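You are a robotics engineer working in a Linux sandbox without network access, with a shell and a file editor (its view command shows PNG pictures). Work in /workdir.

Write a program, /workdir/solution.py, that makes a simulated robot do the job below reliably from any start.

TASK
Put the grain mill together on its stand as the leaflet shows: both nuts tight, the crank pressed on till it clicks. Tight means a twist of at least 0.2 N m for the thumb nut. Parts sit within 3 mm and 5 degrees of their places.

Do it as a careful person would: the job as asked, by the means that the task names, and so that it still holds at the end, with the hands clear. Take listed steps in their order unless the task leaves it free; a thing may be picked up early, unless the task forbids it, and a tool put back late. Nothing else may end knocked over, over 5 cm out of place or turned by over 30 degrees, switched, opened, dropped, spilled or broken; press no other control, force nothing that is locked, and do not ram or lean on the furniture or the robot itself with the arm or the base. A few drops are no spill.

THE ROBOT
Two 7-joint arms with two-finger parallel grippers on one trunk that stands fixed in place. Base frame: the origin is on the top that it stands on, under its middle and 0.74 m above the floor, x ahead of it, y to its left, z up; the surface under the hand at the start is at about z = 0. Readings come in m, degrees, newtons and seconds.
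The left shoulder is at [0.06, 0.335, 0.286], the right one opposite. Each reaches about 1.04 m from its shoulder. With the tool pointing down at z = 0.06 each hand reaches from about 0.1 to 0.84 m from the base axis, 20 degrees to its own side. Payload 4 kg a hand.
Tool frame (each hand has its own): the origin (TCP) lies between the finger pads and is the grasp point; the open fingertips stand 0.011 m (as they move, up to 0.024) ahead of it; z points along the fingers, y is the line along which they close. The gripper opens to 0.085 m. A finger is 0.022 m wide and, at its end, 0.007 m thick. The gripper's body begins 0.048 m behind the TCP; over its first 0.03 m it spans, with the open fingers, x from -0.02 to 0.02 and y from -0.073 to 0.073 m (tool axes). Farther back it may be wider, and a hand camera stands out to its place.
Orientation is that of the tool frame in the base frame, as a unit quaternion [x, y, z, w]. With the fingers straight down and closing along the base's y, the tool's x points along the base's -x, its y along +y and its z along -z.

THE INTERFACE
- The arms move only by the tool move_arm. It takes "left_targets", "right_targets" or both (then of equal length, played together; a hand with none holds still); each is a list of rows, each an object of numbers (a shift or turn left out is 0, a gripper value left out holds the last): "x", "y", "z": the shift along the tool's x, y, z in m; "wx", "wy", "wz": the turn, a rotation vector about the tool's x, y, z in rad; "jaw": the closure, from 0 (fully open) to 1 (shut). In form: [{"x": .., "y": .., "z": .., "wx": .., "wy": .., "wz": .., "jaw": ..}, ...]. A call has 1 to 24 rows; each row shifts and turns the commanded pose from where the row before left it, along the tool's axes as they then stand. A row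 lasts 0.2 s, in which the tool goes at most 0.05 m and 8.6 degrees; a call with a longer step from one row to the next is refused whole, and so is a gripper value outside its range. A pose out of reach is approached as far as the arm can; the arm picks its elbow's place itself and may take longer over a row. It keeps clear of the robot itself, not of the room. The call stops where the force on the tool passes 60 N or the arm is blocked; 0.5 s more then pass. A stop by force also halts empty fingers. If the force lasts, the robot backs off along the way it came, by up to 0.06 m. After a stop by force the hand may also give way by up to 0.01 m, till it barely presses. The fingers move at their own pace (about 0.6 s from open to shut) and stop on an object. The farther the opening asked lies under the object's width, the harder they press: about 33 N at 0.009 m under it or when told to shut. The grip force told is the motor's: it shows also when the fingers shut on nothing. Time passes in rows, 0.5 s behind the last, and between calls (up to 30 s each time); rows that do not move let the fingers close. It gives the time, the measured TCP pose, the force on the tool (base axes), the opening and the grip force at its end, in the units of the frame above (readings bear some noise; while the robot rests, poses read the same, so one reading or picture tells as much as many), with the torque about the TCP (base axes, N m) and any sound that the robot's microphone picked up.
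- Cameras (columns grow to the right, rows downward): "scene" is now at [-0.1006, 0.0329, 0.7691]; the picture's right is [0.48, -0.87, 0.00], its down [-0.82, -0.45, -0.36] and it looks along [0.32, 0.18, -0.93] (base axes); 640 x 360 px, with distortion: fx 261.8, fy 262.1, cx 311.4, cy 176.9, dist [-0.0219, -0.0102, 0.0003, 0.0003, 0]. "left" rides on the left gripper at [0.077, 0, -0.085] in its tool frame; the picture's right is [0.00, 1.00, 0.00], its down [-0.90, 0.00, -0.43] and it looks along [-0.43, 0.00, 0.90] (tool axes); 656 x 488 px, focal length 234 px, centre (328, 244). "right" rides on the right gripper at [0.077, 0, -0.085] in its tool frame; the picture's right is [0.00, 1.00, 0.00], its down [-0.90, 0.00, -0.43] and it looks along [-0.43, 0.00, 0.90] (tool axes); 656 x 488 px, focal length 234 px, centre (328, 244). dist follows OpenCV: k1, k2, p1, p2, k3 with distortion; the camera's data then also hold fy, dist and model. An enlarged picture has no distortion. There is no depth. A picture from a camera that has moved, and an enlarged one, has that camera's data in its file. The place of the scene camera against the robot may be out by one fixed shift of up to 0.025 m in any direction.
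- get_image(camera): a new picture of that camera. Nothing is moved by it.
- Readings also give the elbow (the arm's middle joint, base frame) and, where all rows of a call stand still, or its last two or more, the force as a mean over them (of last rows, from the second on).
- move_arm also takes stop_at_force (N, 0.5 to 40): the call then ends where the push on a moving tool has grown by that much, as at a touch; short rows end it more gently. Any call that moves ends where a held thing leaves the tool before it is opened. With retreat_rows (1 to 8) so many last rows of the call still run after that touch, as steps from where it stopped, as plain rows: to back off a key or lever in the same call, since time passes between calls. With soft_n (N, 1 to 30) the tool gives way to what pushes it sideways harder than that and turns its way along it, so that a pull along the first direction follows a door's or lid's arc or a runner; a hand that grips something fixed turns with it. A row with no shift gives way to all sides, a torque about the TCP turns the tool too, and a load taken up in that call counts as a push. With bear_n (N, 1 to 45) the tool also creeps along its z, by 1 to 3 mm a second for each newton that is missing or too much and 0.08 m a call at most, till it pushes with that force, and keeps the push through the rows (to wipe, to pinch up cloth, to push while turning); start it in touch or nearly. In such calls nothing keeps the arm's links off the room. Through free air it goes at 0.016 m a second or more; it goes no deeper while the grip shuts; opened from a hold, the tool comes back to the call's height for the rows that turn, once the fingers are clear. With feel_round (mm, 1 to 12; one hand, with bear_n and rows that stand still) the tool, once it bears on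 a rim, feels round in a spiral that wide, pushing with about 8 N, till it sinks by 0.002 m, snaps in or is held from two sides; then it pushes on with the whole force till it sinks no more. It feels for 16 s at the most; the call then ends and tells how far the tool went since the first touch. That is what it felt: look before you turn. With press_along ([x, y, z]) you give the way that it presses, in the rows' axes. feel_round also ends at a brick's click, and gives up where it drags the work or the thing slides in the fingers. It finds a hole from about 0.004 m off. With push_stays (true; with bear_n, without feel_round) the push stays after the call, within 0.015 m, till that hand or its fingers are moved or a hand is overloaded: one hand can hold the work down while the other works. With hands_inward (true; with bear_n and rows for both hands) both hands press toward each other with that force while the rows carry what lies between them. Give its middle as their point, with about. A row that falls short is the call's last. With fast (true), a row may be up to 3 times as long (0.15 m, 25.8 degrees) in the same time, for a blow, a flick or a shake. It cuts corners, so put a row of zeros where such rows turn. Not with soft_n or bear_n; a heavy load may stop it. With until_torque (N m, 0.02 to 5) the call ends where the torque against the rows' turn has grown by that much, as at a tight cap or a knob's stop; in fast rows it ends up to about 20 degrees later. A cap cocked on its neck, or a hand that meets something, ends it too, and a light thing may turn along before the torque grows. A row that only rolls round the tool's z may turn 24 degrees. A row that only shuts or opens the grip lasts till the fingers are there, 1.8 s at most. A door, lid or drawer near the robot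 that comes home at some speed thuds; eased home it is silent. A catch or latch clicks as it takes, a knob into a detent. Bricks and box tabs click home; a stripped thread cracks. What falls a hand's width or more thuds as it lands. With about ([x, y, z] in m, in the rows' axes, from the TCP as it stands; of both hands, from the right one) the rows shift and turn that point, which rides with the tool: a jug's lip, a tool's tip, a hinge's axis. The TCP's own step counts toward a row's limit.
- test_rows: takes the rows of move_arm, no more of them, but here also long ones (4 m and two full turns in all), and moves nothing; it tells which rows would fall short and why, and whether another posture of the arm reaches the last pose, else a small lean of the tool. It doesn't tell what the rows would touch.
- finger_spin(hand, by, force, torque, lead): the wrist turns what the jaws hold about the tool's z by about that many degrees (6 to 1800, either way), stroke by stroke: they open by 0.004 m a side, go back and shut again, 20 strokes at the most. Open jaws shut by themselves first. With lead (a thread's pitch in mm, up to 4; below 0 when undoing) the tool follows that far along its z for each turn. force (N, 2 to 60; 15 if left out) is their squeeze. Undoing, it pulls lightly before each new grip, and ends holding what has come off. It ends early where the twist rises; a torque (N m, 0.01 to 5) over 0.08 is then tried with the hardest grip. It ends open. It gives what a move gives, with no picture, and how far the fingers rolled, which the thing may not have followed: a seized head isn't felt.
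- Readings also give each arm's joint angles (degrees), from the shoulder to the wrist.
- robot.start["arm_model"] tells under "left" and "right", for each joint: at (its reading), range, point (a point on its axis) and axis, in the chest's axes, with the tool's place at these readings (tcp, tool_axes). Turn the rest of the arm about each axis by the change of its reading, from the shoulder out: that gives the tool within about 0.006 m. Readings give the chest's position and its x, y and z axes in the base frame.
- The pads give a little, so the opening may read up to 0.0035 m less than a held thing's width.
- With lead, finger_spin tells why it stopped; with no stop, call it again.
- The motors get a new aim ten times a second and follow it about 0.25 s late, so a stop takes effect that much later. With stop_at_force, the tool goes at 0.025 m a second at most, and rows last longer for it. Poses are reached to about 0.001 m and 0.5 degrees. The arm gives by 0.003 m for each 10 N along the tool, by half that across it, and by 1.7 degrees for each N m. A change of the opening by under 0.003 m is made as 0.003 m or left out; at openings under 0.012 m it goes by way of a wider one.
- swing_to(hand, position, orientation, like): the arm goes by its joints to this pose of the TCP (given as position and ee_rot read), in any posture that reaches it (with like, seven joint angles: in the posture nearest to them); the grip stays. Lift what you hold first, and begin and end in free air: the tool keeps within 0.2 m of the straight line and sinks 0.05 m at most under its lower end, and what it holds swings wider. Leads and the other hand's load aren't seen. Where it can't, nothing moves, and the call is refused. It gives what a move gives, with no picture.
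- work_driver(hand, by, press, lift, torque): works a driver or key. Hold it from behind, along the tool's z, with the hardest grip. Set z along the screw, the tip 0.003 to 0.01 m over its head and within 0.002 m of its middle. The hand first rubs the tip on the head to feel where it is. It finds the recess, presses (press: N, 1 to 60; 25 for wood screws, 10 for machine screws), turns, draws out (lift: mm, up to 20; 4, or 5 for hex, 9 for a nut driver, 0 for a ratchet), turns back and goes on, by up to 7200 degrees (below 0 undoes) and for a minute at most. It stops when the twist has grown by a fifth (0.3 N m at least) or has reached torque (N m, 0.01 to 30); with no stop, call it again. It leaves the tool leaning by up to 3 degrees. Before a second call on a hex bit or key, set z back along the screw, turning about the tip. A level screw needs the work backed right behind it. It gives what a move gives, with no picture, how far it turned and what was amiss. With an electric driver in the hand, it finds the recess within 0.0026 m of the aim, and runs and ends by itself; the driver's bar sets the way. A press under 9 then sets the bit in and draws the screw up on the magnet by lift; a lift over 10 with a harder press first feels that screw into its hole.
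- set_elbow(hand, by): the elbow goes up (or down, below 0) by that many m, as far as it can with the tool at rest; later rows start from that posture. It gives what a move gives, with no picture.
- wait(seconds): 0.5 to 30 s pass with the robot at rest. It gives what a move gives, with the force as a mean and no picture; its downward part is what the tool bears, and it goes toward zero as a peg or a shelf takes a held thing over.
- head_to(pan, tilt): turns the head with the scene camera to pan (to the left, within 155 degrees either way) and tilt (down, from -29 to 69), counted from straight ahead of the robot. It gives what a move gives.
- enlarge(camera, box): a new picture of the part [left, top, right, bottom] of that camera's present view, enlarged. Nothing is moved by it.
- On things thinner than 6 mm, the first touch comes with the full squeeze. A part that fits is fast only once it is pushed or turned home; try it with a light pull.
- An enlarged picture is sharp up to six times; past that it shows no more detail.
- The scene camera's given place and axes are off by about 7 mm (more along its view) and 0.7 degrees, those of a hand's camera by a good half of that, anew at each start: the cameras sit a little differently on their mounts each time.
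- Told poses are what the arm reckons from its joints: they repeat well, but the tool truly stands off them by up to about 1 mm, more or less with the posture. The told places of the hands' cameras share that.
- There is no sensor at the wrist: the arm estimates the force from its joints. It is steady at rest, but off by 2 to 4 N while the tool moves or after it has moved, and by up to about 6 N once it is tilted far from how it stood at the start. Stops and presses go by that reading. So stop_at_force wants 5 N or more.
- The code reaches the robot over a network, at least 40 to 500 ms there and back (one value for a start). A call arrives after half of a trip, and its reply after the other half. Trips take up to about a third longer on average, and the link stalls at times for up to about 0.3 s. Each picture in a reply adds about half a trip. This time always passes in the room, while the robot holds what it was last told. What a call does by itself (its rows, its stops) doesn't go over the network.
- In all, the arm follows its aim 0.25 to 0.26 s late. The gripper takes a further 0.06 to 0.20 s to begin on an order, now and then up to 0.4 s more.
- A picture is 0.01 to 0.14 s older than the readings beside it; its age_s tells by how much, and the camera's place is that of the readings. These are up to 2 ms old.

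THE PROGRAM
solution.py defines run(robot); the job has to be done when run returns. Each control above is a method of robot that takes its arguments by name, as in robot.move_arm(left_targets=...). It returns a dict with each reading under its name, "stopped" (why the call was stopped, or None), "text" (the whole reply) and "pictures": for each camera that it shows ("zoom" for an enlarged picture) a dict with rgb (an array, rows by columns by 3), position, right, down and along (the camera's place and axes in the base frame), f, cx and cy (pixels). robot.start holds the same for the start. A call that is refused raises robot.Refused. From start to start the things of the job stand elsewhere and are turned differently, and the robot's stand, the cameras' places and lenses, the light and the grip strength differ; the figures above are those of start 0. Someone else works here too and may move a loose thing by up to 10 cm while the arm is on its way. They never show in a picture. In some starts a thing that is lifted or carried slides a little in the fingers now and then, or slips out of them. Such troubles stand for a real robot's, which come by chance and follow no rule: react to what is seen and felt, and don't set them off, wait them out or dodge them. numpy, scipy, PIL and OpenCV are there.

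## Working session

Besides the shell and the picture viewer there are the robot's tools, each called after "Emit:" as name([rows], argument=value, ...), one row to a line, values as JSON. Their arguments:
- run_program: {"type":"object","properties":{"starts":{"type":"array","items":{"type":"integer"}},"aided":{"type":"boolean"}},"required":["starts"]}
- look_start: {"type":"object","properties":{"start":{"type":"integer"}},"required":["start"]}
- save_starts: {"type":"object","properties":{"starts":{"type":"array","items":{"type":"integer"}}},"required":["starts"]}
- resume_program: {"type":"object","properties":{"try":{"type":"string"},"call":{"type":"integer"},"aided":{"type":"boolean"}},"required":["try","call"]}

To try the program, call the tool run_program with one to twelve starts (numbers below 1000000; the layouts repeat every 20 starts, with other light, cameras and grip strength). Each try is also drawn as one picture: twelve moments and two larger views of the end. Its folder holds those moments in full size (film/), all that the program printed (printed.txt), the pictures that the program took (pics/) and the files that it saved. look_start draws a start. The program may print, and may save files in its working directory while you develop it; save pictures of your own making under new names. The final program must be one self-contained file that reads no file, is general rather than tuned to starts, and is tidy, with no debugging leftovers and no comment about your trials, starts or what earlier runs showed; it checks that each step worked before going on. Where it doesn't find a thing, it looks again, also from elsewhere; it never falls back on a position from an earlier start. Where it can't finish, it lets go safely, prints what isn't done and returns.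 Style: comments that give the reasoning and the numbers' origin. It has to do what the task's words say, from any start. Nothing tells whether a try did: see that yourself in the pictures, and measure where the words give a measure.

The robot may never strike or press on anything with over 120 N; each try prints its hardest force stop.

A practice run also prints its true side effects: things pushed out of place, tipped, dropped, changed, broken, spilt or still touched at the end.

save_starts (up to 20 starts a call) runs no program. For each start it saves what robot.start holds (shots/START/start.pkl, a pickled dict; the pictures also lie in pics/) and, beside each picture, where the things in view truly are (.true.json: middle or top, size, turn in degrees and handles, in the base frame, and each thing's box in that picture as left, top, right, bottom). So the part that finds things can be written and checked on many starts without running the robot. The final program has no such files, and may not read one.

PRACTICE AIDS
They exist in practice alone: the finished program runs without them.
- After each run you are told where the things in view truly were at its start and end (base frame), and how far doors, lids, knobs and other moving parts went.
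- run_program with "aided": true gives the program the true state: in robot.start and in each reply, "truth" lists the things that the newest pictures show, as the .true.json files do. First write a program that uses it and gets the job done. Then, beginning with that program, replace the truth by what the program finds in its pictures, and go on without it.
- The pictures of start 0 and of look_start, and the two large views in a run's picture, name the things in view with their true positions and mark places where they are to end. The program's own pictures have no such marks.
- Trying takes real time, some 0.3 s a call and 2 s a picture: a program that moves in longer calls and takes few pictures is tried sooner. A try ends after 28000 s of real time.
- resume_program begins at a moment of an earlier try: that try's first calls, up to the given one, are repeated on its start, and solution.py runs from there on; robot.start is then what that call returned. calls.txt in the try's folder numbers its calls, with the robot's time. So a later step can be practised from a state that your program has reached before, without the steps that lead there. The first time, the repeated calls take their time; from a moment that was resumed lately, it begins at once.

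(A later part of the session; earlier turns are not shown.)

```bash
cd /workdir && for d in runs/*; do printf "%s | " $(basename $d); tail -n 1 $d/printed.txt 2>/dev/null | cut -c1-110; echo; done | grep -v '^$'
```

```text
002_start0 | go left [0.35 0.4  0.36] -> [0.3493 0.3985 0.361 ] ang err 0.16 None [71.8, -14.9, 68.9, 100.2, 13.9, 85.4, 17
003_start0 | go right [ 0.5   -0.196  0.22 ] -> [ 0.5003 -0.1965  0.2189] ang err 0.5 None [-14.3, 34.3, -50.5, 89.6, 27.5,
004_start0 | {'stopped': None, 'text': 'left hand would fall short: row 1, 2 (row 1: joint 6, 7 at its end (1 is at the sho
005_start0 | dict_keys(['stopped', 'text', 'clock', 'left_position', 'left_ee_rot', 'left_wrist_force', 'left_mean force', 
006_start0 | KeyError: 'right_ee_rot'
007_start0 |   down None
008_start0 | 
008_start1 | 
008_start2 | 
008_start3 | 
008_start4 | 
008_start5 | 
008_start6 | 
008_start7 | 
008_start8 | 
008_start9 | 
009_start10 | 
009_start11 | 
009_start12 | 
009_start13 | 
009_start14 | 
009_start15 | 
009_start16 | 
009_start17 | 
009_start18 | 
009_start19 | 
010_start0 | {'stopped': None, 'every row is in reach': '', 'pictures': {}}
011_start0 | Not done: the cone burr isn't on.
012_start0 | Not done: the cone burr isn't on.
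013_start0 | 
014_start0 | Not done: the right arm doesn't get there.
014_start1 | Not done: the burr housing isn't on.
014_start2 | Not done: the right arm doesn't get there.
015_start0 | Not done: the right arm doesn't get there.
016_start0 | 
016_start2 | Not done: the right thumb nut isn't on.
016_start3 | Not done: the setting ring isn't on.
016_start4 | Not done: the bin caught in its slot.
016_start5 | Not done: the left thumb nut isn't on.
016_start6 | Not done: the ring burr isn't on.
017_start0 | 45 None [ 2.2 -1.1  0.1]
017_start1 | 45 None [ 0.5 -0.3 -0.6]
017_start3 | 45 None [ 1.4 -0.4  1.1]
017_start5 | 45 None [ 1.8  0.1 -0.5]
018_start10 | 
018_start2 | 
018_start4 | Not done: the flour bin isn't on.
018_start5 | 
018_start6 | Not done: the spacer isn't on.
018_start7 | Not done: the spacer isn't on.
018_start8 | Trying anew: the ring burr slipped out.
018_start9 | Not done: the spacer isn't on.
019_start11 | The mill is together.
019_start12 | The mill is together.
019_start13 | The mill is together.
019_start14 | The mill is together.
019_start15 | The mill is together.
019_start19 | Not done: flour bin, lower bush, spindle, spacer, cone burr, burr housing, ring burr, hopper, bridge, left thu
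019_start4 | Not done: crank.
019_start6 | The mill is together.
019_start7 | Not done: flour bin, lower bush, spindle, spacer, cone burr, burr housing, ring burr, hopper, bridge, left thu
019_start9 | The mill is together.
020_start0 | The mill is together.
020_start1 | The mill is together.
020_start16 | The mill is together.
020_start17 | The mill is together.
020_start18 | The mill is together.
020_start19 | The mill is together.
020_start3 | The mill is together.
020_start39 | The mill is together.
020_start4 | The mill is together.
020_start7 | Not done: hopper, bridge, left thumb nut, right thumb nut, upper bush, setting ring, crank.
021_start17 | 
022_start22 | The mill is together.
022_start24 | The mill is together.
022_start25 | The mill is together.
022_start26 | The mill is together.
022_start27 | The mill is together.
022_start28 | The mill is together.
022_start29 | The mill is together.
022_start30 | The mill is together.
022_start31 | The mill is together.
022_start32 | The mill is together.
023_start40 | Not done: ring burr, hopper, bridge, left thumb nut, right thumb nut, upper bush, setting ring, crank.
023_start41 | Not done: spindle, spacer, cone burr, burr housing, ring burr, hopper, bridge, left thumb nut, right thumb nut
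023_start42 | Not done: spindle, spacer, cone burr, burr housing, ring burr, hopper, bridge, left thumb nut, right thumb nut
023_start43 | Not done: upper bush, setting ring, crank.
023_start44 | Not done: spindle, spacer, cone burr, burr housing, ring burr, hopper, bridge, left thumb nut, right thumb nut
023_start45 | Not done: lower bush, spindle, spacer, cone burr, burr housing, ring burr, hopper, bridge, left thumb nut, rig
023_start46 | The mill is together.
023_start47 | The mill is together.
024_start48 | Not done: spindle, spacer, cone burr, burr housing, ring burr, hopper, bridge, left thumb nut, right thumb nut
024_start49 | The mill is together.
024_start50 | Not done: hopper, bridge, left thumb nut, right thumb nut, upper bush, setting ring, crank.
024_start51 | The mill is together.
024_start52 | The mill is together.
024_start53 | Not done: spindle, spacer, cone burr, burr housing, ring burr, hopper, bridge, left thumb nut, right thumb nut
024_start54 | Not done: crank.
024_start55 | Not done: spindle, spacer, cone burr, burr housing, ring burr, hopper, bridge, left thumb nut, right thumb nut
025_start51 | Not done: flour bin, lower bush, spindle, spacer, cone burr, burr housing, ring burr, hopper, bridge, left thu
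026_start113 | The mill is together.
026_start114 | The mill is together.
026_start115 | The mill is together.
026_start116 | The mill is together.
026_start117 | The mill is together.
026_start118 | The mill is together.
026_start119 | The mill is together.
026_start120 | The mill is together.
026_start121 | The mill is together.
026_start123 | The mill is together.
```

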